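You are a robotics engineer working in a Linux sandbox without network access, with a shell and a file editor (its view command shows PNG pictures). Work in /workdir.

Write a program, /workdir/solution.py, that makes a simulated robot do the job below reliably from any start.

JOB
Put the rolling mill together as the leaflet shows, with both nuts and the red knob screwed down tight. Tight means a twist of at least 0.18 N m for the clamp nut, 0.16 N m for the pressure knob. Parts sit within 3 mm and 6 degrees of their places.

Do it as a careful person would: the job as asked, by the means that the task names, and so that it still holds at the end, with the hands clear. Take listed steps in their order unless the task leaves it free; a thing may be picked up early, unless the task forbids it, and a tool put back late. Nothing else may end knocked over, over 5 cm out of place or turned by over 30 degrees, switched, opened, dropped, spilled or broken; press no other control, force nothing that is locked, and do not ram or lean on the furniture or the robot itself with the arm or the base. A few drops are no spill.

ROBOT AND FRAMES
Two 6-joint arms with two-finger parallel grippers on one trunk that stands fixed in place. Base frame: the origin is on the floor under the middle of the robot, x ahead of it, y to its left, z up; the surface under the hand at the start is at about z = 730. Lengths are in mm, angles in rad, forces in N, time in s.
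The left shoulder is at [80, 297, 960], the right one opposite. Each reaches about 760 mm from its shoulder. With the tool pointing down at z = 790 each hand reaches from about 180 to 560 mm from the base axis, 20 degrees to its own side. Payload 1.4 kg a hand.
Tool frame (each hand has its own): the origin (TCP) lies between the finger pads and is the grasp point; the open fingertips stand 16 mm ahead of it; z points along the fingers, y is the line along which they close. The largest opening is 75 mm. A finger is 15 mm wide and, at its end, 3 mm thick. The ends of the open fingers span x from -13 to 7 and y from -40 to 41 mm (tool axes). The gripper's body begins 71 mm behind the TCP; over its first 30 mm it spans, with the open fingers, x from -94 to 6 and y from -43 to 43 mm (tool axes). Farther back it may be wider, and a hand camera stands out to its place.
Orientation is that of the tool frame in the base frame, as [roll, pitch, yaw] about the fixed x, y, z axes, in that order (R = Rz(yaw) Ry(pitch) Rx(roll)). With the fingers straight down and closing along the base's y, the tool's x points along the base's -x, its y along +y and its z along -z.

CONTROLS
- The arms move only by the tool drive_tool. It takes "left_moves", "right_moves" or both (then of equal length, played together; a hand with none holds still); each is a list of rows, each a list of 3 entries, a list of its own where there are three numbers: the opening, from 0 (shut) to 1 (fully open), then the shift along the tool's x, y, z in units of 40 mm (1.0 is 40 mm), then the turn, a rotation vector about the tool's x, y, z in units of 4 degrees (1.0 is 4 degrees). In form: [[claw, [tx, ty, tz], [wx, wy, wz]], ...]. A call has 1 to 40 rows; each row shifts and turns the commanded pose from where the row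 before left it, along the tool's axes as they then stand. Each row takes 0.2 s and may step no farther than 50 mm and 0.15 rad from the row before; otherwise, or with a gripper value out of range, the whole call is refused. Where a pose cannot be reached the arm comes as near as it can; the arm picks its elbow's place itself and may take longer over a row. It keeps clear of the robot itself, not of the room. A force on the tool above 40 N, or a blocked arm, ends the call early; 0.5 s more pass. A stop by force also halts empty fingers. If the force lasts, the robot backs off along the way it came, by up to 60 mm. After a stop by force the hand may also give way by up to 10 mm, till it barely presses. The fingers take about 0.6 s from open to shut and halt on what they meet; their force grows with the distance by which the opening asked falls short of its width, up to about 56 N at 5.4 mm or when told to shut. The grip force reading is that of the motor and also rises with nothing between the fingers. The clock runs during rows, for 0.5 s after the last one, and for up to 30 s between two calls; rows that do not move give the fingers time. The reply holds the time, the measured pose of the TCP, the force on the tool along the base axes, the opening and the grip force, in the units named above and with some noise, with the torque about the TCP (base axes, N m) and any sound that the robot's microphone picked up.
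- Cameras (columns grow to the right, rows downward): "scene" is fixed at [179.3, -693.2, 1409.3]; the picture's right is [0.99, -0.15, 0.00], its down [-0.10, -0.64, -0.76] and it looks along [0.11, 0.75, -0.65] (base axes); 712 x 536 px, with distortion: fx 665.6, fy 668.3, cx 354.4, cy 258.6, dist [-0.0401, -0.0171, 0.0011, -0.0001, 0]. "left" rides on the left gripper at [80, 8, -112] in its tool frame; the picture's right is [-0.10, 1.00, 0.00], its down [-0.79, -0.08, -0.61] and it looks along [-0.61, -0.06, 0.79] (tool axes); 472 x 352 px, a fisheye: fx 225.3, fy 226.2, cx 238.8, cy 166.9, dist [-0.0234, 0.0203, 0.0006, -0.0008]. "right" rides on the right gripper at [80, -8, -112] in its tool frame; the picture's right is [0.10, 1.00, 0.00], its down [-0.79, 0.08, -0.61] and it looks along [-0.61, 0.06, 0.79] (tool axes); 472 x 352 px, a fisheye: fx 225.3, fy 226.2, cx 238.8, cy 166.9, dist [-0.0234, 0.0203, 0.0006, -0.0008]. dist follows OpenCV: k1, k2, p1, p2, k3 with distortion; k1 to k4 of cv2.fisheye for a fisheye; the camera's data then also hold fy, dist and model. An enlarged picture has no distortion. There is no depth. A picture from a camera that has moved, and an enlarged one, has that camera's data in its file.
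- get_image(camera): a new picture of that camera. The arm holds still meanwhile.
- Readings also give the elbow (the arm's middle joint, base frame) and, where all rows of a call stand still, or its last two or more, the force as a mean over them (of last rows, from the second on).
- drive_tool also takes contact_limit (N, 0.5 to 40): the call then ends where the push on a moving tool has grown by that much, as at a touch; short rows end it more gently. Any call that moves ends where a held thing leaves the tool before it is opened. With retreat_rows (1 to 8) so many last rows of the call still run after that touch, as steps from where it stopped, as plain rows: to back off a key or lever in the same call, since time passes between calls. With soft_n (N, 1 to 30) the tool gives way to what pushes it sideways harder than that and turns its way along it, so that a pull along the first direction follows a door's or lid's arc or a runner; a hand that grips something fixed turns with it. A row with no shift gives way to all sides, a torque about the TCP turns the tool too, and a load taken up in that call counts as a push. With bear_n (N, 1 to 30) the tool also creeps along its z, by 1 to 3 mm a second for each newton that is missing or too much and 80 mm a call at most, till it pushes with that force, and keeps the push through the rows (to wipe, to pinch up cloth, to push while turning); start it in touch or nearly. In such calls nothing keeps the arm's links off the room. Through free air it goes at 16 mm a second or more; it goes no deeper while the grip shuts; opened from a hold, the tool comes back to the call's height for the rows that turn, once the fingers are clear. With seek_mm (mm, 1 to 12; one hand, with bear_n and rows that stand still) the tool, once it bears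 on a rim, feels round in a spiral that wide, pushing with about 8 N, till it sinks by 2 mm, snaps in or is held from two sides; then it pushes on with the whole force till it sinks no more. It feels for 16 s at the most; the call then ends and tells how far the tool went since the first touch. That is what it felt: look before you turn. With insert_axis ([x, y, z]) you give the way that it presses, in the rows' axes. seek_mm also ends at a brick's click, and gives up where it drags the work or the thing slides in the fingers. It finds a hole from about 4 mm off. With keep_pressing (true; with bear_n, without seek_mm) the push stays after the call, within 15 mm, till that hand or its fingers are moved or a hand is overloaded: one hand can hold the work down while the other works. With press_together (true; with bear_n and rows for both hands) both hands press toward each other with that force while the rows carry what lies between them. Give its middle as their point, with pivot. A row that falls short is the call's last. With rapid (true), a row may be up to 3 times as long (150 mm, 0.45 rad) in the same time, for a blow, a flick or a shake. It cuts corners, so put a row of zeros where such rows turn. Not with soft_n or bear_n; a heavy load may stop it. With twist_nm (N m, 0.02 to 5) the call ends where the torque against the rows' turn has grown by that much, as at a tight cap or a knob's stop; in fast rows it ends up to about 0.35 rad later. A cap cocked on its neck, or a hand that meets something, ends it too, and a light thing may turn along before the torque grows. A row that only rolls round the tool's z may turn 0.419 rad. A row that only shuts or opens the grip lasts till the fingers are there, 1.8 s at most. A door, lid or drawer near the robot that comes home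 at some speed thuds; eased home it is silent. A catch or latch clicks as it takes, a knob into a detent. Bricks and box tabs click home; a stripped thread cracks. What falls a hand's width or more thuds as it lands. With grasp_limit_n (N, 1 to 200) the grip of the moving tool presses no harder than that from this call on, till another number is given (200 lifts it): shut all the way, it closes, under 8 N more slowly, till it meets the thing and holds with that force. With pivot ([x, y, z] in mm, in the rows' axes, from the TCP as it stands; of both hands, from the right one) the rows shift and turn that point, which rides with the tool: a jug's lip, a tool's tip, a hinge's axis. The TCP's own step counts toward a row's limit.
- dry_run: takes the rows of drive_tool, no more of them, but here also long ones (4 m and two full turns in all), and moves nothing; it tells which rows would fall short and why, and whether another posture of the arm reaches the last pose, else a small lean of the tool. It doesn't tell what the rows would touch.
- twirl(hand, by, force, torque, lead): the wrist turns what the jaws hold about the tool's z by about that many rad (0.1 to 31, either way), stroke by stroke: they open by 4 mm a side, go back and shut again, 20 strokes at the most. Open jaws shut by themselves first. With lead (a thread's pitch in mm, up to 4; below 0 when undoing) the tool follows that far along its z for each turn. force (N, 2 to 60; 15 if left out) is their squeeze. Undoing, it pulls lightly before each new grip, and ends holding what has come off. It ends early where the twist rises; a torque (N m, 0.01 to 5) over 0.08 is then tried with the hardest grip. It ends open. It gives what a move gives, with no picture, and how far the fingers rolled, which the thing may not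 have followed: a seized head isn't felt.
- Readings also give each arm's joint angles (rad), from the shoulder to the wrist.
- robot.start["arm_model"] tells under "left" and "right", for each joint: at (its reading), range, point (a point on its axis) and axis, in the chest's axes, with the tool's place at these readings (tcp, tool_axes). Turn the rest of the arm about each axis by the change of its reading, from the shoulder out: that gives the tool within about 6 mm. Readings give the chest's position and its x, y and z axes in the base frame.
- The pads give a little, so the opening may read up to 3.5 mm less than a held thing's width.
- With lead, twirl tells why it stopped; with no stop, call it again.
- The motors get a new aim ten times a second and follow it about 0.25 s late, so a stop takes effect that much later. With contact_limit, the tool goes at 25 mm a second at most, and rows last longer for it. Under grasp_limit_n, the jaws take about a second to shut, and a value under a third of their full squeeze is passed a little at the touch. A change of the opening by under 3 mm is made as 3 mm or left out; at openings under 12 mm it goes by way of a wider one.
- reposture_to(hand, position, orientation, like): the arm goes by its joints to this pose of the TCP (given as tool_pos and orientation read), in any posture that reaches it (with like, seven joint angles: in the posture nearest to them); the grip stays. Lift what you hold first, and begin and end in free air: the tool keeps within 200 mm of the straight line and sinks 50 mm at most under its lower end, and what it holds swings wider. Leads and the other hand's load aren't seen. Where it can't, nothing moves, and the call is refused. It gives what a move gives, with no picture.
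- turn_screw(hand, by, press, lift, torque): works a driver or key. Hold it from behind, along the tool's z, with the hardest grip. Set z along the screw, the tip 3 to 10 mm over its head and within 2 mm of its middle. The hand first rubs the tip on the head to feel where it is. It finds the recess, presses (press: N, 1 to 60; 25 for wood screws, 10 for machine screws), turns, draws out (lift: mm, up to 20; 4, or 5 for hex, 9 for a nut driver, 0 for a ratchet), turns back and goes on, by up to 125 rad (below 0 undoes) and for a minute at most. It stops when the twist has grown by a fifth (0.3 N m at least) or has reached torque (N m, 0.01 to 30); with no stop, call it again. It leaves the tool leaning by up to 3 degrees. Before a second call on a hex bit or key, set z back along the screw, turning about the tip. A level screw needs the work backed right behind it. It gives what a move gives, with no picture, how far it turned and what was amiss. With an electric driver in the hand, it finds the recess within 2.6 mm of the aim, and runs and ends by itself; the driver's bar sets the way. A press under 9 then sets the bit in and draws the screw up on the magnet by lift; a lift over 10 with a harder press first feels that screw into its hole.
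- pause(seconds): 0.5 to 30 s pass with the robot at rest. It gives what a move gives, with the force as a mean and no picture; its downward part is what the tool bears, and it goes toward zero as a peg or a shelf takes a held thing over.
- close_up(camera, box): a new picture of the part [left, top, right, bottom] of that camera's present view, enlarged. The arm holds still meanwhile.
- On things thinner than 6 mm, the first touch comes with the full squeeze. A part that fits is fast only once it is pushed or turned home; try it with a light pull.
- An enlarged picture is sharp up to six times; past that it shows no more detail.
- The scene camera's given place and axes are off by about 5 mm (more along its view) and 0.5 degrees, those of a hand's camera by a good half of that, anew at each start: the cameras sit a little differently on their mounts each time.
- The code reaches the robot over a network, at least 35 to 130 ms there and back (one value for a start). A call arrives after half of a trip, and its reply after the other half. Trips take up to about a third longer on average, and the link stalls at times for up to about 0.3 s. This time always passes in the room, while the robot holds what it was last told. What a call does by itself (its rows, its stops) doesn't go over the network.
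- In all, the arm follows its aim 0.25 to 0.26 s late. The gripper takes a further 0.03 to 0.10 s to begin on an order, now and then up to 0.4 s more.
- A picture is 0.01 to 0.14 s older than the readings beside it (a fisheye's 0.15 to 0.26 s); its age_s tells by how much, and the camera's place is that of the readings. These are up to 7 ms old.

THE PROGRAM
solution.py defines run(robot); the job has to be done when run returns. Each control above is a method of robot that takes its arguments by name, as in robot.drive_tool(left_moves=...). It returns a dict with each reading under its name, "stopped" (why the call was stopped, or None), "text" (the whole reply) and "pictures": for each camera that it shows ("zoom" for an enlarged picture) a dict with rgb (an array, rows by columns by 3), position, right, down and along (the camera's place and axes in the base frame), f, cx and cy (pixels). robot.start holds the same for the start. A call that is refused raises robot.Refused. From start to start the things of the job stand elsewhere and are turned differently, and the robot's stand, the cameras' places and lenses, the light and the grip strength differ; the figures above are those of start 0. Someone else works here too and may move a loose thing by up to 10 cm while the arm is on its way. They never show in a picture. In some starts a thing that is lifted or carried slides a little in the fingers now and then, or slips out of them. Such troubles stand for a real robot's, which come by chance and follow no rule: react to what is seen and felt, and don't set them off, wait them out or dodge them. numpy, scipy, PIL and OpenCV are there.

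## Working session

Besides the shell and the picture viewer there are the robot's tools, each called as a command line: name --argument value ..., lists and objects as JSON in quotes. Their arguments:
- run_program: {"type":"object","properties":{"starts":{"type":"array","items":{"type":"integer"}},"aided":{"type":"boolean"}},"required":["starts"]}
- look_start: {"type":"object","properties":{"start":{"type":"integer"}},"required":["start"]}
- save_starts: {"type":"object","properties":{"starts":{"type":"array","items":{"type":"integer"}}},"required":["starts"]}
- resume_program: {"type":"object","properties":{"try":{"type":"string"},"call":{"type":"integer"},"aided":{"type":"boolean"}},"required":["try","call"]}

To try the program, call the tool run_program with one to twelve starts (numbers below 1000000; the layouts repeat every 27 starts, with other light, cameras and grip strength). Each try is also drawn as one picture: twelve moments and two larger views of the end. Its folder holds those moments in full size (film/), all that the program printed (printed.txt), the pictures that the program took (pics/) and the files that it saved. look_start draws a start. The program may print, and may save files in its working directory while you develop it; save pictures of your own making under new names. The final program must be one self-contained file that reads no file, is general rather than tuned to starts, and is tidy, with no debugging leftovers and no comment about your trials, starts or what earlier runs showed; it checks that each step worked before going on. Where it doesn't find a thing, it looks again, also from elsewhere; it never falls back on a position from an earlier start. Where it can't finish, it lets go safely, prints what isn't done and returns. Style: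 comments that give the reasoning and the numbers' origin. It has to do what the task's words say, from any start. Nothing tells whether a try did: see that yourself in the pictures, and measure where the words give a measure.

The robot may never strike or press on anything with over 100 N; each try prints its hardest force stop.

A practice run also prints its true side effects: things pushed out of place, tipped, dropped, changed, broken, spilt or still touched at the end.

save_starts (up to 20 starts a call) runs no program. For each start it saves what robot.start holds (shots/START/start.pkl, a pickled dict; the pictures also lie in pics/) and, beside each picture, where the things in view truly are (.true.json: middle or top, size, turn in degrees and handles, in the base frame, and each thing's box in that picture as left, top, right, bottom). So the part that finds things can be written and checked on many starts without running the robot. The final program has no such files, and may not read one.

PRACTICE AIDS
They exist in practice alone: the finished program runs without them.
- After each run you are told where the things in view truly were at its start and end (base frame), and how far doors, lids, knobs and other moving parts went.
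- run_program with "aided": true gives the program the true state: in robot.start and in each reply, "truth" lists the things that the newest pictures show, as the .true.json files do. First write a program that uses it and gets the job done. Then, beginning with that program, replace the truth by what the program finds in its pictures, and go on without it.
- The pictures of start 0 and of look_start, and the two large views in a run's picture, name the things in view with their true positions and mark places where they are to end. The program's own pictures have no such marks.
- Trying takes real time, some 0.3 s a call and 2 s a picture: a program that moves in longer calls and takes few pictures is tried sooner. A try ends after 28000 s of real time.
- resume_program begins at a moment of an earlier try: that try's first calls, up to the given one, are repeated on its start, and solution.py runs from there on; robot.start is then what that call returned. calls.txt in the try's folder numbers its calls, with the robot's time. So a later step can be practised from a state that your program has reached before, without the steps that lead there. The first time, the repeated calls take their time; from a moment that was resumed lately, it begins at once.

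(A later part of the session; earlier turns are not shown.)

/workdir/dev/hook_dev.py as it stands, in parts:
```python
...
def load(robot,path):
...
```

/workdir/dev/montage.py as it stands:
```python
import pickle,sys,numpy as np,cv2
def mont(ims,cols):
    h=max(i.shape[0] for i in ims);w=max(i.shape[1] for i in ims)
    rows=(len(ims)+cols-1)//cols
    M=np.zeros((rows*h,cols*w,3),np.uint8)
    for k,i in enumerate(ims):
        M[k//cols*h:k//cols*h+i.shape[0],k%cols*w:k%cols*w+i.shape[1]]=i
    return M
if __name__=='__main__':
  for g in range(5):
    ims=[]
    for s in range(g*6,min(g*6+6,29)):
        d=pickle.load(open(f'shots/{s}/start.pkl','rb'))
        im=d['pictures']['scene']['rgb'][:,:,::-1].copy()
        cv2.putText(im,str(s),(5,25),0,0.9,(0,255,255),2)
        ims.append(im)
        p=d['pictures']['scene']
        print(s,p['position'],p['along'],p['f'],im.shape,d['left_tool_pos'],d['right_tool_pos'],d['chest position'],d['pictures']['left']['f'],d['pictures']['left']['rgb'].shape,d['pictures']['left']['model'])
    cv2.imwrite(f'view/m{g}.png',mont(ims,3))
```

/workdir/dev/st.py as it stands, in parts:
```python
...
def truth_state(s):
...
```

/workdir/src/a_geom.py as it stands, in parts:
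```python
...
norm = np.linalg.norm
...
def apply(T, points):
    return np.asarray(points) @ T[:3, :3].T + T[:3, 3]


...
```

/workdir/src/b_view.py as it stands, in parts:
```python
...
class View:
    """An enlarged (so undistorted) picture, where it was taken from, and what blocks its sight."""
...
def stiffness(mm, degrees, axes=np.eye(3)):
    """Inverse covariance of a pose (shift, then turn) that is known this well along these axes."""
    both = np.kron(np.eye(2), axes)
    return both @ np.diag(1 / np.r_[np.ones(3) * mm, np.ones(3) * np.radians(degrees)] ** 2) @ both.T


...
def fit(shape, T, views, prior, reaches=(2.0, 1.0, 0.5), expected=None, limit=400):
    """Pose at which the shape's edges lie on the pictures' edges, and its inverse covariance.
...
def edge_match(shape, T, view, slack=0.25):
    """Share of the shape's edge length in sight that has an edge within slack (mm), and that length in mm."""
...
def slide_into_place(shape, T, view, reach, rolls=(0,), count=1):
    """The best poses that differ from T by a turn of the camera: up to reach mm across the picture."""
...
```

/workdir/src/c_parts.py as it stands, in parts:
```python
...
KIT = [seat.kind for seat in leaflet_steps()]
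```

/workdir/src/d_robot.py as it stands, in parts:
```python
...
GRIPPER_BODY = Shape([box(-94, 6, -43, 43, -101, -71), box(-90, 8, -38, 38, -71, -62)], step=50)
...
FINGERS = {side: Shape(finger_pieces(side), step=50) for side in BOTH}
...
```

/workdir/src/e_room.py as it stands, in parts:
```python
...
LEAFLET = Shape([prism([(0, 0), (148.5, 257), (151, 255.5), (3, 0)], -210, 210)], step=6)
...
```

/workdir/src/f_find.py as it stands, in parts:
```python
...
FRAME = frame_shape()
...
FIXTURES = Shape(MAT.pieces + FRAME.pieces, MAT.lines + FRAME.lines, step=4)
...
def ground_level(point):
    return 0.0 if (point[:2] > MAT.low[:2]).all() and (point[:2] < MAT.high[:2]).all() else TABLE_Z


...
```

View /workdir/view/a.png

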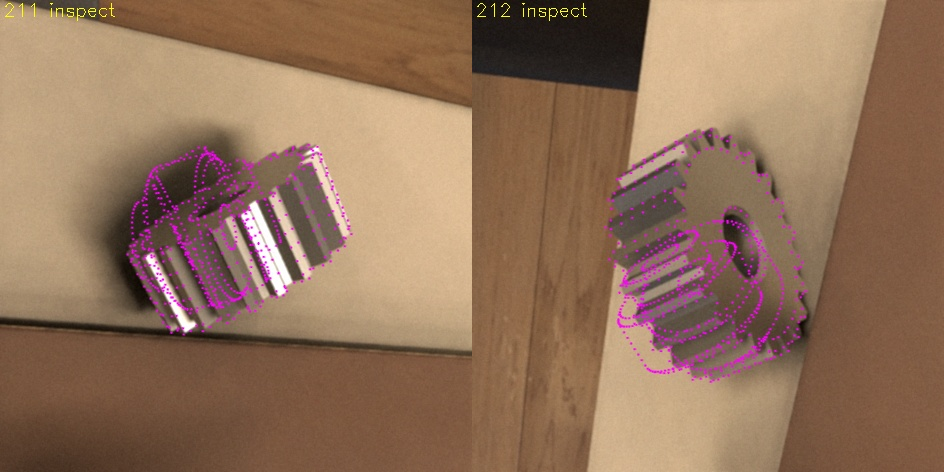

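```bash
cd /workdir && cat dev/lib.py | head -60; cat src/b_view.py
```

```text
import sys,pickle,time,glob,json
sys.path.insert(0,'/workdir/dev')
import base as B
from montage import mont
for _f in sorted(glob.glob('/workdir/src/*.py')): exec(compile(open(_f).read(),_f,'exec'))
np.set_printoptions(precision=2,suppress=True,linewidth=170)
def draw(view,items,k=1,col=(255,0,255),blockers=False):
    im=cv2.resize(view.rgb[:,:,::-1],None,fx=k,fy=k,interpolation=cv2.INTER_CUBIC)
    keep=view.blockers
    if not blockers: view.blockers=[]
    for it in items:
        px=view.edges(it[0],it[1],3000)[2]
        for (u,v) in (px+.5)*k-.5: cv2.circle(im,(int(u*16),int(v*16)),8,it[2] if len(it)>2 else col,-1,cv2.LINE_AA,4)
    view.blockers=keep
    return im
def label(im,t): cv2.putText(im,str(t),(3,14),0,.5,(0,255,255),1);return im
def out(ims,cols,name='a'): cv2.imwrite(f'/workdir/view/{name}.png',mont(ims,cols))
def unpack(d):
    v=View(dict(rgb=cv2.imdecode(d['png'],1),f=d['f'],cx=d['centre'][0],cy=d['centre'][1]),d['T'])
    v.blockers=list(zip([GRIPPER_BODY,FINGERS[-1],FINGERS[1]],d['blockers']));v.arm=d['arm'];return v
def survey(s,run='01[45]'):
    S=pickle.load(open(glob.glob(f'/workdir/runs/{run}_start{s}/survey.pkl')[-1],'rb'));return [unpack(d) for d in S['views']]


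# ----------------------------------------------------------------------------------------------
# Pictures, and fitting a shape's edges to them.
# ----------------------------------------------------------------------------------------------

def camera_pose(picture):
    u, _, vt = np.linalg.svd(np.array([picture['right'], picture['down'], picture['along']]).T)
    return pose(u @ vt, picture['position'])


class View:
    """An enlarged (so undistorted) picture, where it was taken from, and what blocks its sight."""

    def __init__(self, picture, T=None):
        self.rgb = picture['rgb']
        self.T = camera_pose(picture) if T is None else T
        self.f, self.centre = picture['f'], np.array([picture['cx'], picture['cy']])
        self.size = np.array(self.rgb.shape[1::-1])
        self.blockers, self.maps = [], {}

    def move(self, by):
        self.T, self.blockers = by @ self.T, [(shape, by @ T) for shape, T in self.blockers]

    def slopes(self):
        """Gradients of the three colours, as shares of the brightness nearby so that dark parts count too."""
        smooth = cv2.GaussianBlur(self.rgb.astype(np.float32), (0, 0), 0.9)
        level = cv2.GaussianBlur(smooth, (0, 0), 4) + 30
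        return [cv2.Sobel(smooth, cv2.CV_32F, *d, scale=0.125) / level for d in ((1, 0), (0, 1))]

    def crests(self):
        """Weight and direction of edges, thinned to one pixel so that a strong one does not count as several."""
        gx, gy = self.slopes
        xx, yy, xy = (cv2.blur((a * b).mean(2), (3, 3)) for a, b in ((gx, gx), (gy, gy), (gx, gy)))
        strength = np.sqrt(np.hypot(xx - yy, 2 * xy))
        angle = np.arctan2(2 * xy, xx - yy) / 2
        u, v = np.meshgrid(*(np.arange(n, dtype=np.float32) for n in self.size))
        c, s = np.cos(angle), np.sin(angle)
        beside = np.maximum(*(cv2.remap(strength, u + k * c, v + k * s, cv2.INTER_LINEAR) for k in (-1, 1)))
        return edge_weight(strength) * (beside <= strength), angle

    def project(self, points):
        x = (points - self.T[:3, 3]) @ self.T[:3, :3]
        return self.f * x[..., :2] / np.maximum(x[..., 2:], 1e-3) + self.centre

    def ray(self, pixel):
        d = (np.asarray(pixel, float) - self.centre) / self.f
        return np.concatenate([d, np.ones(d.shape[:-1] + (1,))], -1) @ self.T[:3, :3].T

    def on_level(self, pixel, z):
        d = self.ray(pixel)
        return self.T[:3, 3] + d * (z - self.T[2, 3]) / d[..., 2:]

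    def scale(self, point):
        """Pixels per mm at a point."""
        return self.f / max((point - self.T[:3, 3]) @ self.T[:3, 2], 1.0)

    def shows(self, points, border=3, blockers=None):
        pixel = self.project(points)
        ok = ((pixel > border) & (pixel < self.size - 1 - border)).all(1)
        for shape, T in self.blockers if blockers is None else blockers:
            back = inv(T)
            if ok.any():
                ok[ok] = ~shape.hides(apply(back, self.T[:3, 3]), apply(back, points[ok]))
        return ok

    def edges(self, shape, T, limit=400):
        """The shape's edge samples in sight: index, outline flag, pixel, unit normal, length in pixels."""
        index, outline = shape.seen_edges(apply(inv(T), self.T[:3, 3]), limit)
        points = apply(T, shape.point[index])
        pixel = self.project(points)
        way = self.project(points + 0.1 * shape.along[index] @ T[:3, :3].T) - pixel
        stretch = norm(way, axis=1) + 1e-9
        ok = self.shows(points) & (stretch > 0.02 * self.scale(T[:3, 3]))
        normal = np.c_[-way[:, 1], way[:, 0]] / stretch[:, None]
        return index[ok], outline[ok], pixel[ok], normal[ok], (10 * stretch * shape.length[index])[ok]

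    def profile(self, pixel, normal, offsets):
        """Strength of edges that run square to each normal, at the given offsets along it."""
        at = (pixel[:, None] + normal[:, None] * offsets[None, :, None]).astype(np.float32)
        gx, gy = (cv2.remap(g, at[..., 0], at[..., 1], cv2.INTER_LINEAR) for g in self.slopes)
        nx, ny = normal[:, 0, None, None], normal[:, 1, None, None]
        across, along = ((gx * nx + gy * ny) ** 2).mean(2), ((gy * nx - gx * ny) ** 2).mean(2)
        return np.sqrt(np.maximum(across - 3 * along, 0))

    def peaks(self, pixel, normal, reach, count=4):
        """Offsets and weights of the strongest edges within reach of each sample."""
        step = 0.7 if reach < 8 else 1.0
        offsets = np.arange(-math.ceil(reach / step) - 1, math.ceil(reach / step) + 2) * step
        g = self.profile(pixel, normal, offsets)
        left, mid, right = g[:, :-2], g[:, 1:-1], g[:, 2:]
        height = np.where((mid > left) & (mid >= right), mid, 0)
        place = offsets[1:-1] + step * np.clip(0.5 * (left - right) / np.minimum(left - 2 * mid + right, -1e-9), -1, 1)
        best = np.argsort(-height, axis=1)[:, :count]
        return np.take_along_axis(place, best, 1), edge_weight(np.take_along_axis(height, best, 1))


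def edge_weight(slope):
    """0 for grain (slopes under about 0.005 a pixel), 1 for a clear edge."""
    return slope ** 2 / (slope ** 2 + 0.012 ** 2)


def stiffness(mm, degrees, axes=np.eye(3)):
    """Inverse covariance of a pose (shift, then turn) that is known this well along these axes."""
    both = np.kron(np.eye(2), axes)
    return both @ np.diag(1 / np.r_[np.ones(3) * mm, np.ones(3) * np.radians(degrees)] ** 2) @ both.T


def offset(T, reference):
    return np.r_[T[:3, 3] - reference[:3, 3], rotvec(T[:3, :3] @ reference[:3, :3].T)]


def nudged(T, step):
    return pose(rot(step[3:]) @ T[:3, :3], T[:3, 3] + step[:3])


def edge_terms(view, local, T, pixel, normal):
    """How far the samples lie along their normals from where they were, and that offset's Jacobian."""
    arm = local @ T[:3, :3].T
    x = (arm + T[:3, 3] - view.T[:3, 3]) @ view.T[:3, :3]
    flat = x[:, :2] / x[:, 2:]
    moved = ((view.f * flat + view.centre - pixel) * normal).sum(1)
    pull = (view.f / x[:, 2:] * np.c_[normal, -(normal * flat).sum(1)]) @ view.T[:3, :3].T
    return moved, np.c_[pull, np.cross(arm, pull)]


def fit(shape, T, views, prior, reaches=(2.0, 1.0, 0.5), expected=None, limit=400):
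    """Pose at which the shape's edges lie on the pictures' edges, and its inverse covariance.

    Each round looks for edges within a reach (mm) of the projected ones and solves with weights that
    fade with distance.  The prior ties the pose to the expected one where the pictures say little."""
    expected = T if expected is None else expected
    information = prior
    for reach in reaches:
        found = []
        for view in views:
            index, _, pixel, normal, length = view.edges(shape, T, limit)
            if len(index) > 4:
                pixels = max(2.5, reach * view.scale(T[:3, 3]))
                # Neighbouring samples share their errors, so about 12 pixels of edge count as one measure.
                found.append((view, shape.point[index], pixel, normal, np.minimum(length / 12, 1), pixels,
                              *view.peaks(pixel, normal, pixels)))
        for width in (0.7, 0.5, 0.35, 0.25):
            information, pull = prior.copy(), -prior @ offset(T, expected)
            for view, local, pixel, normal, share, pixels, place, weight in found:
                moved, J = edge_terms(view, local, T, pixel, normal)
                miss = place - moved[:, None]
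                sigma = max(0.8, width * pixels)
                like = weight * np.exp(-0.5 * (miss / sigma) ** 2)
                pick = like.argmax(1)[:, None]
                w = share * np.take_along_axis(like, pick, 1)[:, 0] / sigma ** 2
                information = information + (J.T * w) @ J
                pull += (J.T * w) @ np.take_along_axis(miss, pick, 1)[:, 0]
            T = nudged(T, np.linalg.solve(information, pull))
    return T, information


def edge_match(shape, T, view, slack=0.25):
    """Share of the shape's edge length in sight that has an edge within slack (mm), and that length in mm."""
    index, outline, pixel, normal, length = view.edges(shape, T)
    if len(index) < 5:
        return 0.0, 0.0
    scale = view.scale(T[:3, 3])
    sigma = max(0.9, slack * scale)
    place, weight = view.peaks(pixel, normal, 2 * sigma)
    like = (weight * np.exp(-0.5 * (place / sigma) ** 2)).max(1)
    return np.average(like, weights=length * np.where(outline, 1, 0.6)), length.sum() / scale


def slide_into_place(shape, T, view, reach, rolls=(0,), count=1):
    """The best poses that differ from T by a turn of the camera: up to reach mm across the picture."""
    scale = view.scale(T[:3, 3])
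    cell = max(2, round(reach * scale / 25))
    n = math.ceil(reach * scale / cell)
    maps = direction_maps(view, cell)
    eye, results = view.T[:3, 3], []
    for roll in rolls:
        rolled = turned(T, rot(unit(T[:3, 3] - eye) * math.radians(roll)), eye)
        _, outline, pixel, normal, length = view.edges(shape, rolled, 250)
        if len(pixel) > 4:
            score = sweep(maps, pixel / cell, normal, length * np.where(outline, 1, 0.6), n)
            tops = np.argwhere(score == cv2.dilate(score, np.ones((3, 3))))
            results += [(score[i, j], rolled, np.array([j - n, i - n]) * cell) for i, j in tops]
    results.sort(key=lambda r: -r[0])
    middle = view.project(T[:3, 3])
    return [turned(R, swing(view.ray(middle), view.ray(middle + d)), eye) for _, R, d in results[:count]]


DIRECTIONS = 12


def direction_maps(view, cell):
    """For each of 12 edge directions, how surely such an edge is near; one value per cell of pixels."""
    if cell in view.maps:
        return view.maps[cell]
    weight, angle = view.crests
    shrink = np.array([[1 / cell, 0, 0], [0, 1 / cell, 0]])
    size = tuple(int(n / cell) + 1 for n in view.size)
    spread = np.ones((2 * round(cell / 2) + 1,) * 2)
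    maps = []
    for k in range(DIRECTIONS):
        fits = weight * np.square(np.square(np.maximum(np.cos(2 * (angle - k * math.pi / DIRECTIONS)), 0)))
        small = cv2.warpAffine(cv2.dilate(fits.astype(np.float32), spread), shrink, size)
        maps.append(np.maximum(small, 0.6 * cv2.dilate(small, np.ones((3, 3)))))
    return view.maps.setdefault(cell, np.array(maps))


def sweep(maps, cells, normal, weight, n):
    """Mean of the direction maps under a set of edge samples, for all shifts of up to n cells."""
    k = np.round(np.arctan2(normal[:, 1], normal[:, 0]) * DIRECTIONS / np.pi).astype(int) % DIRECTIONS
    u, v = np.round(cells).astype(int).T
    padded = np.pad(maps, ((0, 0), (n + 1, n + 1), (n + 1, n + 1)))
    windows = np.lib.stride_tricks.sliding_window_view(padded, (2 * n + 1, 2 * n + 1), (1, 2))
    return np.tensordot((weight / weight.sum()).astype(np.float32), windows[k, v + 1, u + 1], 1)
```

```bash
cd /workdir && cat >> dev/lib.py <<'EOF'
KN={k.name:k for k in KIT}
SH={k.name:k.shape for k in KIT};SH.update({'FRAME':FRAME,'body':GRIPPER_BODY,'f-1':FINGERS[-1],'f1':FINGERS[1],'LEAFLET':LEAFLET,'FIXTURES':FIXTURES})
def vload(run,n):
    d=pickle.load(open(f'/workdir/runs/{run}/v/{n}.pkl','rb'))
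    v=View(dict(rgb=cv2.imdecode(d['png'],1),f=d['f'],cx=d['centre'][0],cy=d['centre'][1]),d['T'])
    v.blockers=[(SH[n],T) for n,T in d['blockers'] if n in SH];return v,d['items']
def inspections(run):
    L=open(f'/workdir/runs/{run}/log.txt').read().split('\n');ns=[]
    for l in L:
        w=l.split()
        if len(w)>2 and w[1]=='inspect': ns.append(int(w[2][1:]))
        elif len(w)>2 and w[1]=='found':
            spot=np.array(l.split('[')[1].split(']')[0].split(),float);r=float(l.split(']')[1].split()[0]);yield ns,spot,r;ns=[]
EOF
cat > dev/t.py <<'EOF'
import sys;sys.path.insert(0,'/workdir/dev')
from st import *
for run in sorted(glob.glob('/workdir/runs/02[0-4]*')):
    run=run.split('/')[-1]
    try: I=list(inspections(run))
    except Exception as e: continue
    shop,_=truth_state(int(run.split('start')[1]))
    for ns,spot,r in I:
        try: V=[vload(run,n) for n in ns]
        except Exception as e: continue
        for name,T in V[0][1]:
            k=KN[name];d=min((norm(p.T[:3,3]-T[:3,3]) for p in shop.parts if p.kind is k),default=99)
            row=[]
            for v,_ in V:
                own=(slide_into_place(k.shape,T,v,4) or [T])[0];own=fit(k.shape,own,[v],stiffness(2,1),(1.5,1,.5),limit=200)[0]
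                row+=[edge_match(k.shape,own,v,.6)[0],edge_match(k.shape,own,v,.25)[0]]
            print(run,ns[0],name[:14].ljust(14),'%4.0f'%d,np.array(row),'low %.1f'%(apply(T,k.shape.hull)[:,2].min()-ground_level(T[:3,3])))
EOF
OMP_NUM_THREADS=1 python dev/t.py | sort -k3,4 -s
```

```text
020_start1 47 bridge plate      3 [0.95 0.92 0.86 0.82] low 4.0
020_start2 43 bridge plate      2 [0.94 0.92 0.91 0.88] low 6.3
020_start20 50 bridge plate      2 [0.93 0.9  0.89 0.86] low 7.9
020_start21 45 bridge plate      3 [0.95 0.92 0.92 0.89] low 7.3
024_start0 184 bridge plate      1 [0.88 0.85 0.78 0.74] low 7.4
024_start0 191 bridge plate      3 [0.89 0.86 0.81 0.76] low 7.2
024_start21 157 bridge plate      2 [0.93 0.92 0.9  0.88] low 6.7
024_start3 258 bridge plate      2 [0.94 0.91 0.88 0.85] low 6.6
020_start21 1 clamp nut       239 [0.56 0.37 0.62 0.47] low 1.6
021_start1 1 clamp nut         4 [0.91 0.81 0.92 0.83] low 2.1
022_start1 1 clamp nut         4 [0.92 0.83 0.91 0.82] low 2.0
023_start1 1 clamp nut         4 [0.92 0.82 0.92 0.82] low 2.2
024_start0 191 clamp nut         3 [0.74 0.52 0.75 0.69] low 1.0
024_start0 211 clamp nut       185 [0.59 0.36 0.44 0.26] low 2.3
024_start0 211 clamp nut       187 [0.65 0.51 0.48 0.32] low 8.1
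024_start0 247 clamp nut       255 [0.71 0.52 0.37 0.21] low -6.8
024_start0 431 clamp nut       167 [0.45 0.28 0.61 0.42] low 4.8
024_start0 440 clamp nut       167 [0.6  0.39 0.46 0.29] low 1.2
024_start21 208 clamp nut       229 [0.57 0.35 0.58 0.39] low 4.4
024_start3 154 clamp nut         4 [0.83 0.72 0.81 0.71] low 2.6
024_start3 180 clamp nut       217 [0.45 0.27 0.48 0.29] low 0.9
024_start3 182 clamp nut         4 [0.78 0.68 0.74 0.62] low 3.4
024_start0 75 dimpled roller    4 [0.72 0.7  0.71 0.68] low 1.8
024_start21 128 dimpled roller    4 [0.62 0.55 0.66 0.58] low 3.6
024_start3 129 dimpled roller    6 [0.64 0.54 0.79 0.73] low 5.2
020_start1 26 feed rest         4 [0.85 0.72 0.88 0.77] low -2.0
020_start2 25 feed rest         1 [0.7  0.7  0.68 0.68] low -0.7
020_start20 28 feed rest         4 [0.9  0.79 0.87 0.72] low 1.1
020_start21 27 feed rest         2 [0.87 0.78 0.85 0.73] low -1.1
024_start0 271 feed rest         3 [0.91 0.8  0.83 0.74] low -2.4
024_start21 258 feed rest         2 [0.75 0.61 0.86 0.74] low -2.0
024_start3 46 feed rest         3 [0.88 0.74 0.86 0.76] low -1.9
020_start1 1 gear guard        1 [0.83 0.75 0.89 0.83] low -1.1
020_start2 1 gear guard        3 [0.97 0.95 0.92 0.83] low -2.5
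020_start20 1 gear guard        3 [0.89 0.81 0.89 0.76] low -2.2
020_start21 1 gear guard        2 [0.92 0.89 0.9  0.83] low -1.8
024_start0 213 gear guard        5 [0.82 0.74 0.92 0.88] low -3.6
024_start21 176 gear guard        3 [0.92 0.88 0.89 0.81] low -2.6
024_start3 182 gear guard        1 [0.81 0.71 0.79 0.67] low -1.0
024_start0 247 hand wheel        2 [0.76 0.62 0.75 0.61] low 2.0
024_start21 234 hand wheel        2 [0.73 0.55 0.76 0.57] low 0.6
024_start3 210 hand wheel        1 [0.77 0.59 0.79 0.61] low 0.3
024_start0 75 plain roller      4 [0.7  0.65 0.74 0.69] low 1.8
024_start21 53 plain roller      6 [0.69 0.65 0.68 0.64] low 4.3
024_start3 44 plain roller      5 [0.77 0.73 0.76 0.71] low 2.8
024_start0 431 pressure knob     2 [0.82 0.71 0.72 0.6 ] low 1.8
024_start0 440 pressure knob     9 [0.83 0.7  0.72 0.59] low 2.3
024_start0 452 pressure knob   315 [0.74 0.66 0.83 0.68] low 1.5
024_start21 308 pressure knob     1 [0.84 0.74 0.77 0.65] low 0.4
024_start3 398 pressure knob     2 [0.83 0.72 0.75 0.59] low 2.2
024_start0 184 pressure yoke     3 [0.77 0.66 0.76 0.68] low -4.3
024_start0 191 pressure yoke     5 [0.8  0.68 0.86 0.74] low -4.7
024_start21 157 pressure yoke     2 [0.79 0.67 0.81 0.75] low -1.9
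024_start3 154 pressure yoke     4 [0.75 0.62 0.78 0.71] low -4.1
020_start2 25 short bearing     2 [0.67 0.67 0.58 0.58] low -0.8
020_start21 45 short bearing     3 [0.83 0.78 0.89 0.81] low -1.2
024_start0 1 short bearing     4 [0.81 0.74 0.94 0.88] low 0.4
024_start0 51 short bearing     2 [0.9  0.82 0.94 0.86] low -0.2
024_start21 1 short bearing     3 [0.94 0.87 0.91 0.85] low -1.5
024_start21 33 short bearing     2 [0.9  0.79 0.8  0.72] low -0.3
024_start3 1 short bearing     4 [0.85 0.76 0.85 0.76] low 1.2
024_start3 21 short bearing     5 [0.9  0.81 0.85 0.74] low 2.7
024_start0 211 steel gear        5 [0.8  0.68 0.79 0.72] low -1.1
024_start21 157 steel gear        3 [0.84 0.73 0.79 0.66] low -2.1
024_start21 208 steel gear        1 [0.83 0.76 0.86 0.81] low -2.2
024_start3 180 steel gear        1 [0.88 0.83 0.89 0.79] low -0.7
024_start0 100 tall bearing b    2 [0.91 0.82 0.9  0.78] low 1.5
024_start0 123 tall bearing b    5 [0.91 0.84 0.89 0.8 ] low 3.3
024_start21 81 tall bearing b    2 [0.87 0.78 0.85 0.72] low 1.4
024_start21 105 tall bearing b    3 [0.86 0.75 0.91 0.84] low 1.4
024_start21 110 tall bearing b    3 [0.83 0.74 0.87 0.77] low 1.5
024_start3 80 tall bearing b    5 [0.89 0.8  0.85 0.75] low 2.8
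024_start3 101 tall bearing b    5 [0.88 0.78 0.89 0.81] low 3.5
```

```bash
cd /workdir && for s in 0 3 21; do awk '/STEP/{k=$3" "$4} / measure /{print k, $0}' runs/024_start$s/log.txt; done | sort -n -s -k1,1 | sed 's/ c[0-9]* measure//' | cut -c1-120
```

```text
0 short 0.87 124.28 [-0.2  0.2 -0.3  0.1  0.3 -0.2] -2.02
0 short 0.89 334.97 [-0.4  0.1 -0.   0.7  1.  -0.2] -0.62
0 short 0.86 383.58 [-0.8  0.2  0.3 -0.5  3.9 -1.2] -0.99
0 short 0.76 107.10 [-0.2 -0.8  1.4 -0.3  0.2 -0.2] -1.10
0 short 0.90 339.60 [-0.2 -0.  -0.3  0.8  1.1  0.4] -0.61
0 short 0.86 386.78 [-0.7  0.1 -0.  -0.5  3.8 -0.5] -0.62
0 short 0.88 130.43 [-0.2 -0.3 -0.2 -0.1  0.5 -0.2] -1.96
0 short 0.79 347.70 [-0.3  0.2 -0.5  1.6  0.2  0.2] 0.66
0 short 0.88 364.40 [-0.4 -0.1 -0.5  1.3 -0.3 -0.1] -0.05
1 short 0.82 70.44 [-0.3 -0.   1.  -0.3 -1.2  0.5] -1.20
1 short 0.83 388.49 [-1.   0.1 -0.  -0.4  4.5 -0.1] -0.78
1 short 0.88 324.65 [ 0.1  0.1 -0.4 -1.1 -0.1  0.5] -0.36
1 short 0.86 143.15 [-0.3  0.2 -0.7 -0.2  0.2  0. ] -2.62
1 short 0.81 392.20 [-1.1 -0.   0.  -0.5  4.5 -1. ] -0.34
1 short 0.87 329.34 [-0.4  0.2 -0.1  1.2  0.1 -0.2] -0.14
1 short 0.85 133.23 [ 0.4  0.2 -0.9  1.4 -0.8  0.4] 1.21
1 short 0.83 388.26 [-0.7  0.5 -0.3 -0.8  4.6 -0.2] -1.81
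1 short 0.86 384.63 [ 0.4  0.1  0.3  0.6 -1.4 -0.1] 0.38
2 plain 0.77 309.64 [-0.1  0.2 -0.5 -0.1  0.  -0.3] -1.05
2 plain 0.77 364.49 [-0.2  0.3  0.  -0.3  0.  -0.1] -1.54
2 plain 0.75 417.26 [-0.5  0.3  1.2  0.5  0.  -0. ] -1.80
2 plain 0.72 324.69 [ 0.6  0.3  0.6 -0.6  0.  -0.2] -0.06
2 plain 0.78 413.57 [-0.1  0.   1.7  0.6  0.   0.3] -0.35
2 plain 0.68 492.12 [ 0.6  0.2 -0.1 -0.6  0.   0.1] -1.09
2 plain 0.65 310.11 [ 0.6  0.4  0.1 -0.   0.   0. ] -0.71
2 plain 0.64 461.53 [ 0.5  0.3  0.  -0.6  0.   0.2] -0.70
2 plain 0.76 401.48 [-0.1 -0.1  1.5  0.4  0.   0.2] -0.92
3 tall 0.85 239.46 [-0.3  0.4  0.3  0.2 -0.1 -0.1] -1.30
3 tall 0.83 380.14 [ 0.7  0.1 -0.1 -0.3 -3.7 -0.5] 0.67
3 tall 0.77 381.15 [-0.7  0.1  0.1 -0.2  1.5 -0.4] -0.59
3 tall 0.89 152.89 [-0.1  0.3  0.4  0.  -0.4  0.1] -0.77
3 tall 0.82 378.61 [ 0.2 -0.1  0.1  0.8  0.1  0.1] -1.01
3 tall 0.83 370.75 [-0.1 -0.1  0.7  0.   0.2  0.2] -0.84
3 tall 0.86 178.33 [-0.  -0.2  0.7  0.1  0.7  0.4] -0.19
3 tall 0.79 399.16 [-1.1 -0.   1.  -0.2  4.4 -0.4] -0.47
3 tall 0.80 379.72 [ 0.8  0.1  0.1  0.1 -3.5 -0.3] 0.87
4 tall 0.81 204.80 [-0.3 -0.1  0.3  0.3  0.2  0.2] -1.18
4 tall 0.79 379.79 [-0.1  0.3  0.1 -0.2 -0.1  0. ] -1.88
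4 tall 0.74 406.45 [-0.3  0.1  0.3 -0.   0.2 -0.1] -0.06
4 tall 0.83 253.02 [-0.1  0.1 -0.3  1.2 -0.   0.1] -0.52
4 tall 0.81 421.77 [-1.5 -0.   0.4  0.2  4.3 -0.3] -0.63
4 tall 0.81 399.00 [-0.4  0.2  0.1 -0.   0.2  0.1] -0.93
4 tall 0.78 198.34 [-0.2 -0.1  0.8  0.1  0.4  0.2] -0.73
4 tall 0.80 380.19 [ 0.5  0.5 -0.3 -0.8 -0.2 -0.1] -2.24
4 tall 0.75 406.33 [ 0.4  0.2  0.3 -0.2 -0.1 -0.1] -0.71
5 dimpled 0.77 311.17 [ 0.  -0.1  0.9 -0.9  0.  -0. ] 0.69
5 dimpled 0.75 378.34 [-0.  -0.1  1.  -0.8  0.   0.1] 0.65
5 dimpled 0.70 410.91 [ 0.5 -0.3  1.8 -0.1  0.   0.2] -0.37
5 dimpled 0.68 383.84 [-0.3  0.2  1.   0.8  0.   0.2] 0.79
5 dimpled 0.76 369.86 [-0.   0.4 -0.  -0.3  0.  -0. ] -1.76
5 dimpled 0.59 327.03 [-0.3  0.8  0.8  0.3  0.   0.2] -2.02
5 dimpled 0.71 284.99 [ 0.6 -0.2  1.5 -1.2  0.  -0.2] 1.99
5 dimpled 0.71 372.96 [ 0.4 -0.1  2.  -0.5  0.   0. ] 0.81
5 dimpled 0.63 404.56 [ 0.9 -0.8  1.7 -0.   0.   0.2] -0.68
6 pressure 0.85 335.81 [-0.3 -0.2 -0.4 -0.4  0.2  0. ] 0.96
6 pressure 0.80 482.13 [-0.3 -0.1 -0.7  0.1  1.5 -0.1] 0.41
6 pressure 0.76 412.37 [-0.4  0.4 -0.2  0.2  0.9  0.3] 0.75
6 pressure 0.82 330.58 [ 0.4 -0.2 -0.7 -0.7 -0.2  0.3] 1.23
6 pressure 0.80 480.01 [ 0.2 -0.1 -0.2  0.1  1.6 -0.2] 0.51
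6 pressure 0.68 384.91 [ 0.7 -0.1 -0.5  0.  -0.2 -0.2] 1.86
6 pressure 0.80 340.96 [ 0.2 -0.3  0.2 -0.4  0.4  0. ] 1.38
6 pressure 0.76 453.44 [ 0.3 -0.3  0.1 -0.4  0.2  0.2] 1.65
6 pressure 0.75 419.49 [ 0.3 -0.1 -0.5  0.2  0.6  0.4] 0.58
7 steel 0.77 143.85 [ 0.5 -0.   0.1 -0.3  0.  -0. ] -0.13
7 steel 0.90 422.86 [0.4 0.  0.4 0.  0.  0.2] -0.08
7 steel 0.86 419.32 [ 0.2 -0.1  0.2 -0.3  0.  -0.2] 0.43
9 gear 0.92 316.06 [ 0.6  0.2  0.4  0.8  0.1 -0.2] 1.29
9 gear 0.93 386.89 [ 0.2  0.2  0.   0.9 -0.5  0.5] 1.42
9 gear 0.88 329.89 [ 0.4  0.9 -1.7 -0.  -0.1  0.3] 0.65
9 gear 0.98 88.42 [-0.4  0.  -1.5  0.1  0.2  0.3] 0.02
9 gear 0.90 348.90 [-0.9 -0.8 -1.6  0.2 -0.5 -0.3] -3.58
9 gear 0.95 417.08 [-0.2  0.2 -0.1  0.3 -0.3 -0.2] 0.57
9 gear 0.91 83.89 [-0.4  0.2 -1.2 -0.3  1.2  0.8] -0.76
9 gear 0.88 312.69 [ 0.5 -0.1 -0.5  0.2  0.1  0.4] 0.84
9 gear 0.93 365.85 [ 0.5 -0.2 -0.3  0.1 -0.   0.5] 0.43
10 hand 0.74 451.63 [-0.5  1.5 -0.4 -0.2  0.  -0.8] 0.48
10 hand 0.71 449.85 [-0.5  1.4 -0.5 -0.1  0.  -0.8] 1.38
10 hand 0.71 597.44 [-0.4  2.   0.1 -0.3  0.  -0.8] -0.00
10 hand 0.71 521.19 [-0.1  1.4 -0.1 -0.2  0.  -0.9] 0.39
10 hand 0.67 592.35 [-0.1  1.5 -0.  -0.2  0.  -1.2] -0.09
10 hand 0.70 593.09 [ 0.1  1.6 -0.1 -0.2  0.  -0.9] 0.53
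10 hand 0.68 576.05 [-0.1  2.2  0.1  0.5  0.   0.2] -0.03
10 hand 0.68 596.80 [ 0.1  0.7 -0.  -0.6  0.  -0.7] 0.30
10 hand 0.69 591.27 [ 0.1  0.7 -0.1 -0.6  0.  -0.7] 0.71
10 hand 0.62 588.43 [ 0.1  0.8 -0.1 -0.4  0.  -0.3] 0.21
11 feed 0.88 418.93 [ 0.1  0.2 -1.5  0.3 -0.4  0.5] 0.31
11 feed 0.88 413.74 [ 0.1  0.4 -1.3  0.2 -0.1  0.2] 0.58
11 feed 0.93 341.65 [-0.1 -0.7 -2.8 -1.  -0.6  0.4] 0.86
11 feed 0.88 422.28 [-0.1 -0.3 -1.5  0.1 -0.3  0.9] -0.52
11 feed 0.88 412.53 [ 0.  -0.6 -1.2 -0.1  0.2  0.9] 0.10
11 feed 0.89 441.59 [ 0.3  0.4 -1.7  0.6 -0.2  0.4] 2.15
11 feed 0.85 425.20 [ 0.   0.2 -1.4  0.1 -0.4  0.4] 0.15
11 feed 0.87 412.96 [ 0.1  0.1 -0.9 -0.6 -0.3 -0.3] 0.79
11 feed 0.89 420.89 [-0.2 -0.1 -1.4 -0.2 -0.1  0.4] 0.32
12 bridge 0.84 409.15 [-0.5 -0.2 -1.2  0.9 -0.5 -0.1] -1.25
12 bridge 0.75 554.64 [-0.3  0.1 -0.9  0.4 -0.4 -0.1] -0.20
12 bridge 0.81 522.25 [ 0.  -0.3 -1.1 -0.1  0.2 -0.1] 0.10
12 bridge 0.84 460.02 [ 0.9 -0.   1.  -0.5  0.1 -0.2] -0.11
12 bridge 0.85 512.17 [ 0.2  0.2 -0.8 -0.2 -0.1 -0.2] 0.76
12 bridge 0.88 563.24 [ 0.2 -0.  -0.   0.2 -0.1  0.1] 0.72
12 bridge 0.90 424.05 [ 0.6  0.2  0.5  0.  -0.   0. ] 0.98
12 bridge 0.74 547.08 [ 0.2  0.1  0.1  0.4 -0.4 -0. ] 0.93
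12 bridge 0.87 518.88 [ 0.2  0.5  0.2  0.1 -0.2  0. ] 1.14
13 clamp 0.96 193.69 [ 0.2 -0.3  1.7  0.3 -0.2  0. ] -0.24
13 clamp 0.87 194.66 [ 0.5 -0.4 -2.4  1.   0.4  0. ] -4.24
13 clamp 0.89 208.27 [-0.5 -0.2 -0.2  0.2  0.1  0. ] -2.49
13 clamp 0.92 196.58 [ 0.2  0.2 -6.3  0.1  0.2  0. ] -1.62
13 clamp 0.86 208.73 [-0.5  0.4 -5.8 -0.3  0.   0. ] -2.90
13 clamp 0.88 187.02 [-0.4 -0.3 -6.9  0.3 -0.2  0. ] -2.85
13 clamp 0.88 198.29 [-0.  -0.3 -6.6  0.   0.2  0. ] -1.44
13 clamp 0.89 186.48 [-0.4 -0.2 -7.1  0.5 -0.1  0. ] -2.67
13 clamp 0.93 208.72 [-0.4  0.3 -5.6  0.2  0.   0. ] -2.51
13 clamp 0.87 200.26 [-0.1 -0.3 -6.5  0.1  0.1  0. ] -1.64
13 clamp 0.89 189.50 [-0.  -0.8 -5.8  0.5 -0.3  0. ] -2.05
13 clamp 0.94 207.46 [ 2.8  1.3 -1.2 -0.  -0.1  0. ] 2.19
13 clamp 0.87 198.26 [ 0.3 -0.6 -7.7  0.5  0.2  0. ] -2.68
13 clamp 0.88 186.57 [-0.3 -0.3 -6.9  0.4 -0.1  0. ] -2.63
13 clamp 0.93 213.31 [-0.5  0.4 -5.5 -0.4 -0.4  0. ] -2.97
13 clamp 0.87 193.87 [ 0.1 -0.5 -7.7  0.5  0.2  0. ] -2.33
13 clamp 0.89 187.80 [-0.4 -0.3 -6.8  0.4 -0.1  0. ] -2.80
13 clamp 0.93 209.79 [-0.4  0.4 -5.6  0.2  0.   0. ] -2.62
13 clamp 0.88 200.61 [ 0.1 -0.2 -5.9  0.1  0.3  0. ] -0.84
13 clamp 0.89 188.08 [-0.4 -0.3 -6.8  0.4 -0.1  0. ] -2.96
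13 clamp 0.94 208.00 [ 2.7  1.3 -1.1  0.  -0.1  0. ] 2.10
13 clamp 0.88 200.56 [-0.1 -0.2 -6.2 -0.   0.1  0. ] -1.43
13 clamp 0.89 189.89 [-0.4 -0.4 -6.9  0.2 -0.1  0. ] -3.39
13 clamp 0.94 207.94 [ 2.4  1.2 -1.4  0.1 -0.1  0. ] 1.86
13 clamp 0.94 201.26 [ 0.1 -1.1 -0.9  0.1  0.   0. ] -4.11
13 clamp 0.93 187.85 [-0.3 -0.6 -0.5  0.3 -0.3  0. ] -3.07
13 clamp 0.92 211.50 [-0.   1.   1.6  0.2  0.   0. ] -4.13
13 clamp 0.88 197.34 [-0.3  0.2 -6.4  0.4 -0.1  0. ] -1.85
13 clamp 0.89 187.94 [-0.3 -0.1 -6.7  0.1  0.   0. ] -2.04
13 clamp 0.94 207.45 [-0.2  0.4 -5.9  0.2  0.1  0. ] -2.32
13 clamp 0.88 199.36 [ 0.1 -0.4 -5.7 -0.3  0.3  0. ] -2.11
13 clamp 0.93 186.55 [-0.3 -0.7 -7.2  0.5 -0.4  0. ] -3.54
13 clamp 0.93 207.75 [-0.2  0.3 -6.2  0.2  0.3  0. ] -1.92
13 clamp 0.88 198.23 [-0.4  0.  -3.8 -0.8  0.2  0. ] -0.53
13 clamp 0.93 187.09 [-0.3 -0.7 -7.3  0.6 -0.3  0. ] -3.44
13 clamp 0.86 187.72 [-0.2  0.4 -6.2  0.3 -0.2  0. ] -2.58
13 clamp 0.88 199.41 [ 0.2 -0.4 -6.  -0.4  0.3  0. ] -1.92
13 clamp 0.92 186.44 [-0.2 -0.7 -7.3  0.6 -0.5  0. ] -3.47
13 clamp 0.85 208.97 [-0.2  0.7 -5.7 -0.2  0.2  0. ] -3.09
13 clamp 0.88 198.69 [-0.1 -0.3 -6.5 -0.1  0.2  0. ] -1.48
13 clamp 0.93 190.58 [-0.4 -0.  -6.8  0.   0.1  0. ] -2.17
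13 clamp 0.92 207.99 [-0.4  0.3 -5.7  0.2  0.1  0. ] -2.30
13 clamp 0.89 198.26 [-0.1 -0.1 -4.3 -0.8  0.1  0. ] -0.61
13 clamp 0.93 186.86 [-0.3 -0.7 -7.4  0.7 -0.5  0. ] -3.54
13 clamp 0.84 190.66 [-0.2  0.4 -6.2  0.1  0.   0. ] -2.51
13 clamp 0.88 198.30 [-0.5  0.2 -4.6 -0.9  0.1  0. ] -0.01
13 clamp 0.93 189.05 [-0.3 -0.7 -7.2  0.6 -0.4  0. ] -3.77
13 clamp 0.84 187.46 [-0.2  0.3 -6.4  0.1 -0.2  0. ] -2.27
15 pressure 0.77 372.18 [ 0.1  0.4  3.2 -0.3 -0.6  0. ] -1.55
15 pressure 0.71 406.10 [-0.2  0.   3.4  0.1 -0.5  0. ] -1.37
15 pressure 0.72 431.60 [ 0.2  0.5  3.7 -0.5 -0.3  0. ] -2.20
15 pressure 0.74 432.17 [ 0.3 -0.2  4.9  0.4 -0.   0. ] -1.75
15 pressure 0.72 394.21 [-0.2  0.1  3.2 -0.  -0.6  0. ] -1.38
15 pressure 0.72 412.91 [-0.2  0.2  3.5  0.  -0.5  0. ] -1.70
15 pressure 0.75 412.54 [ 0.  -0.7  3.   0.7 -0.7  0. ] -3.04
15 pressure 0.74 432.68 [ 0.4 -0.1  4.8  0.4 -0.   0. ] -1.20
15 pressure 0.70 392.21 [-0.1  0.1  3.7 -0.  -0.6  0. ] -1.05
15 pressure 0.72 398.19 [-0.2  0.2  3.5 -0.  -0.5  0. ] -1.57
15 pressure 0.75 411.63 [ 0.  -0.7  2.8  0.7 -0.7  0. ] -3.05
15 pressure 0.74 414.29 [ 0.4 -0.1  4.8  0.4  0.1  0. ] -1.30
15 pressure 0.69 388.22 [-0.1  0.   3.2 -0.2 -0.7  0. ] -0.97
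15 pressure 0.73 413.22 [-0.3  0.2  3.6 -0.  -0.4  0. ] -1.62
15 pressure 0.74 410.37 [ 0.5  1.   5.4 -0.7 -0.3  0. ] -5.12
15 pressure 0.74 414.54 [ 0.4 -0.1  4.8  0.5  0.2  0. ] -1.37
15 pressure 0.71 387.61 [-0.1 -0.5  1.2  0.9 -0.6  0. ] -2.60
15 pressure 0.74 413.37 [-0.1 -0.6  3.1  0.6 -0.8  0. ] -3.33
15 pressure 0.71 412.52 [-0.2  0.3  3.1 -0.5 -0.3  0. ] -2.47
15 pressure 0.81 369.26 [ 0.3 -0.1  3.2 -0.4  0.1  0. ] 0.17
15 pressure 0.75 404.55 [-0.3 -0.3  1.3  0.8 -0.8  0. ] -2.60
15 pressure 0.74 406.06 [-0.3 -0.   3.5  0.3 -0.4  0. ] -1.39
15 pressure 0.76 432.83 [ 0.3 -0.3  3.9  0.9  0.1  0. ] -2.04
15 pressure 0.68 385.69 [-0.4  0.1 -5.9 -0.  -0.4  0. ] -1.87
15 pressure 0.72 373.38 [-0.4 -0.1 -6.1  0.2 -0.6  0. ] -2.18
15 pressure 0.71 394.13 [-0.5  0.3 -5.3 -0.7 -0.1  0. ] -2.86
15 pressure 0.64 363.43 [-0.6  0.1 -4.9  0.2  0.   0. ] -1.20
15 pressure 0.74 386.63 [-0.4  0.3 -5.8  0.2 -0.5  0. ] -1.81
15 pressure 0.72 392.81 [-0.2  0.5 -5.6 -0.6 -0.2  0. ] -3.17
15 pressure 0.67 364.64 [-0.1 -0.3 -5.1  0.4  0.   0. ] -1.67
15 pressure 0.73 387.87 [-0.5  0.5 -6.   0.  -0.4  0. ] -2.02
15 pressure 0.72 394.28 [-0.4  0.4 -5.5 -0.7 -0.3  0. ] -2.92
15 pressure 0.65 364.72 [ 0.2 -0.5 -5.9  0.2 -0.1  0. ] -1.64
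15 pressure 0.73 388.06 [-0.3  0.1 -6.1  0.1 -0.5  0. ] -1.44
15 pressure 0.71 393.15 [-0.5  0.6 -7.  -1.1 -0.4  0. ] -4.12
15 pressure 0.67 387.27 [-0.7 -0.  -5.5  0.5 -0.5  0. ] -2.28
15 pressure 0.72 373.30 [-0.6  0.5 -6.2  0.1 -0.5  0. ] -2.07
15 pressure 0.72 393.19 [-0.8  0.5 -6.8 -0.9 -0.3  0. ] -4.04
15 pressure 0.64 363.34 [-0.6 -0.1 -5.4  0.4 -0.1  0. ] -1.75
15 pressure 0.72 387.10 [-0.6  0.6 -5.8  0.1 -0.6  0. ] -2.20
15 pressure 0.71 392.66 [ 0.   0.6 -6.5 -0.9 -0.1  0. ] -3.45
16 end 0.88 323.36 [ 0.3  0.4 -1.   0.5 -0.1  0.1] 1.52
16 end 0.88 326.28 [ 0.2  0.3 -0.2 -0.3  0.3  0.3] 1.14
16 end 0.91 318.31 [ 0.5  0.3  0.2  0.1 -0.5  0.2] 2.21
16 end 0.75 603.11 [-0.3  1.6 -0.1 -0.2  0.  -0.3] 0.32
16 end 0.74 605.90 [-0.3  1.4 -0.2 -0.3  0.  -0.4] 0.40
16 end 0.66 595.69 [-0.2  2.1  0.1 -0.5  0.   0.2] 0.04
16 end 0.92 427.53 [-0.2  0.1 -2.5  0.2 -0.1  0.3] -1.10
16 end 0.91 426.49 [-0.4  0.1 -2.2  0.2 -0.   0.3] -1.32
16 end 0.89 447.12 [-0.1 -0.  -1.8  0.1  0.4  0.6] -0.86
16 end 0.93 428.36 [-0.2  0.1  0.2 -0.2  0.  -0. ] 0.19
16 end 0.93 384.70 [-0.2  0.1 -0.5  0.1  0.1  0.1] -0.02
16 end 0.80 325.91 [-0.3 -0.7  2.8  0.6 -1.  -0.5] -2.29
16 end 0.69 599.82 [-0.3  1.6 -0.2 -0.4  0.   0.2] 0.13
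16 end 0.70 594.39 [-0.4  2.2 -0.3 -0.2  0.   0.2] 0.37
16 end 0.71 588.79 [ 0.4  2.1 -0.3 -0.5  0.   0.5] 1.26
16 end 0.88 438.02 [-0.1  0.1 -1.9  0.2 -0.   0.5] -0.57
16 end 0.88 436.76 [-0.1  0.  -1.8  0.1 -0.   0.5] -0.27
16 end 0.81 454.43 [ 0.2  0.1 -1.3 -0.3 -0.1 -0. ] 0.91
16 end 0.89 319.74 [ 0.5 -0.1 -0.1  0.1  0.1  0.4] 0.83
16 end 0.89 387.34 [0.6 0.  1.7 0.  0.1 0.3] 1.32
16 end 0.93 367.17 [ 0.5 -0.2 -0.3 -0.1  0.   0.5] 0.36
16 end 0.68 593.05 [0.2 0.9 0.3 0.7 0.  0. ] -1.38
16 end 0.70 593.57 [ 0.   0.7 -0.2 -0.6  0.   0.1] 1.11
16 end 0.61 595.84 [ 0.2  1.1 -0.1 -0.6  0.   0.6] 0.40
16 end 0.81 434.42 [-0.3  0.2 -2.1  0.1 -0.2  0.5] -1.33
16 end 0.82 433.24 [-0.4  0.2 -2.2  0.1 -0.1  0.4] -1.70
16 end 0.79 455.71 [ 0.  -0.3 -1.6 -0.6  0.   0.2] 0.15
```

```bash
cd /workdir && for s in 0 ; do echo == $s; awk '/STEP 15 /,/STEP 16 /' runs/024_start$s/log.txt | grep -v "SAG\|bearing #" | cut -c1-170 | uniq -c | head -64; done
```

```text
== 0
      1 c998 STEP 15 pressure knob real 3011 cpu 247 sim 2161 {'drive_tool': 2395, 'close_up': 305}
      1 c1003 inspect #431
      1 c1003 inspect #432
      1 c1003 found [   1. -158.   15.] 48.46 [('pressure knob', array([   0., -155.,   15.]), array([-0.9, -0.3,  0.3])), ('clamp nut', array([  37., -168.,   16.]), array([-0.8
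      1 c1003 route pressure knob l tilt35 x[ 0.1  1.  -0.1] w36+9 s0 @[ -10. -134.   30.] > l tilt60 x[0.4 0.2 0.9] w36+16 s0 @[ -8.  -5. 179.]
      1 c1006 fit #433 0.68 400.40 [-0.8 -1.1  1.5 -0.4 -0.1 -0.1]
      1 c1008 fit #434 0.69 397.48 [ 2.   1.9 -0.2 -0.  -0.1  0.3]
      1 c1008 near [ 9.7 10.4  2.1]
      1 c1010 fit #435 0.67 393.44 [ 0.4 -0.5  0.7 -0.  -0.   0. ]
      1 c1010 near [7.1 6.8 3. ]
      1 c1012 fit #436 0.67 393.33 [-1.  -0.8  0.8 -0.1  0.  -0.1]
      1 c1012 near [6.2 4.9 4. ]
      1 c1014 fit #437 0.66 316.07 [ 4.2  0.8 -1.5  0.2  0.7 -2.2]
      1 c1014 near [11.8  5.7  9.6]
      1 c1016 fit #438 0.45 232.67 [ 2.1  0.7  1.8 -2.7 -1.2  2. ]
      1 c1016 near [13.8 11.5  5.5]
      1 c1018 fit #439 0.36 210.20 [ 0.4  0.1 -0.4  0.  -0.7  2.6]
      1 c1018 SETBACK the pressure knob is not where it was
      1 c1024 inspect #440
      1 c1024 inspect #441
      1 c1024 found [   7. -154.   18.] 48.46 [('pressure knob', array([  10., -155.,   15.]), array([-0.7, -0.7,  0.3])), ('clamp nut', array([  43., -173.,   13.]), array([-1. 
      1 c1024 route pressure knob r tilt33 x[ 0.1 -0.8 -0.5] w36+22 s0 @[   9. -142.   27.] > r tilt33 x[-0.1 -0.8 -0.5] w36+22 s0 @[-109.  134.   25.]
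      1 c1027 fit #442 0.85 413.01 [ 2.3 -4.4 -2.3 -1.   0.1 -0.4]
      1 c1029 fit #443 0.83 413.48 [-1.4  1.6  0.4 -0.1 -0.1  0.3]
      1 c1029 near [ 5.4 12.2  0.4]
      1 c1031 fit #444 0.85 413.30 [ 0.6 -0.6  0.7  0.1  0.  -0.1]
      1 c1031 near [ 6.4 11.1  2. ]
      1 c1033 fit #445 0.84 413.42 [ 0.9 -0.7  0.3 -0.   0.  -0.1]
      1 c1033 near [ 6.9 10.6  0.4]
      1 c1035 fit #446 0.81 412.13 [-1.7  1.2 -0.9 -0.1 -0.1  0.1]
      1 c1035 near [4.9 8.5 5.9]
      1 c1037 fit #447 0.80 412.95 [ 1.1 -0.9  0.3  0.   0.  -0.1]
      1 c1037 near [7.6 6.8 3.1]
      1 c1039 fit #448 0.82 410.40 [ 0.7 -1.1  0.2 -0.   0.  -0.2]
      1 c1039 near [1.8 1.2 0.1]
      1 c1040 width 34.40 35.60
      1 c1043 fit #449 0.78 368.14 [-1.3  7.4  7.7  0.8  0.3 -0.9]
      1 c1047 fit #450 0.79 392.50 [ 0.   0.2 -0.2  0.  -0.   0. ]
      1 c1047 lined up [10.2  4.8  4.6  0.2 -0.1  0.1] [  8.9 -22.5  17.5 -21.   -4.3 -10.3]
      1 c1048 advance 12.69 [ 4.8  8.2  5.2  1.  -0.3 -0. ]
      1 c1049 advance 12.69 [ 6.5  8.3  4.7  1.2 -0.6 -0. ]
      1 c1050 advance 12.69 [ 7.5 11.3  7.2  1.8 -0.9  0. ]
      1 c1054 fit #451 0.26 399.14 [ 7.9  0.7  1.3 -0.5 -0.1  0.4]
      1 c1054 SETBACK the pressure knob is not where it was
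      1 c1059 inspect #452
      1 c1059 inspect #453
      1 c1059 found [-110.  120.   13.] 48.46 [('pressure knob', array([-102.,  141.,   14.]), array([-0.9, -0.1,  0.3]))] 3256
      1 c1059 route pressure knob l tilt28 x[ 0.  -0.9  0.4] w36+22 s0 @[-99. 159.  29.] > l tilt45 x[-0.7  0.  -0.7] w36+16 s0 @[ -8.  -0. 174.]
      1 c1061 fit #454 0.72 317.93 [-1.4  1.1  0.3  0.2 -0.2  0.4]
      1 c1063 fit #455 0.72 337.69 [ 0.1 -0.1 -0.3  0.   0.  -0.2]
      1 c1063 near [17.6 25.7 10.8]
      1 c1065 fit #456 0.72 333.17 [ 0.1 -0.6  0.3  0.   0.  -0.1]
      1 c1065 near [17.8 26.6 10.2]
      1 c1067 fit #457 0.70 322.01 [ 1.1 -0.2 -0.  -0.3  0.5 -1.5]
      1 c1067 near [11.9 29.  10.6]
      1 c1067 SETBACK the hand did not get round the pressure knob
      1 c1068 route pressure knob l tilt27 x[ 0.2  0.9 -0.5] w36+22 s0 @[-99. 164.  26.] > l tilt45 x[-0.2 -0.7  0.7] w36+16 s0 @[  1.   4. 178.]
      1 c1070 fit #458 0.65 318.38 [ 0.3  2.6  0.1  0.2 -0.3  0.8]
      1 c1072 fit #459 0.65 297.54 [ 1.   1.5 -0.3  0.3 -0.1  0.3]
      1 c1072 near [ 9.5 24.6  8.7]
      1 c1074 fit #460 0.65 299.70 [-0.3 -1.   0.7 -0.3  0.1 -0.1]
      1 c1074 near [ 8.3 21.3  7.5]
      1 c1076 fit #461 0.64 299.45 [-0.  -0.  -0.4  0.2 -0.   0. ]
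      1 c1076 near [ 4.2 19.7  5.5]
```

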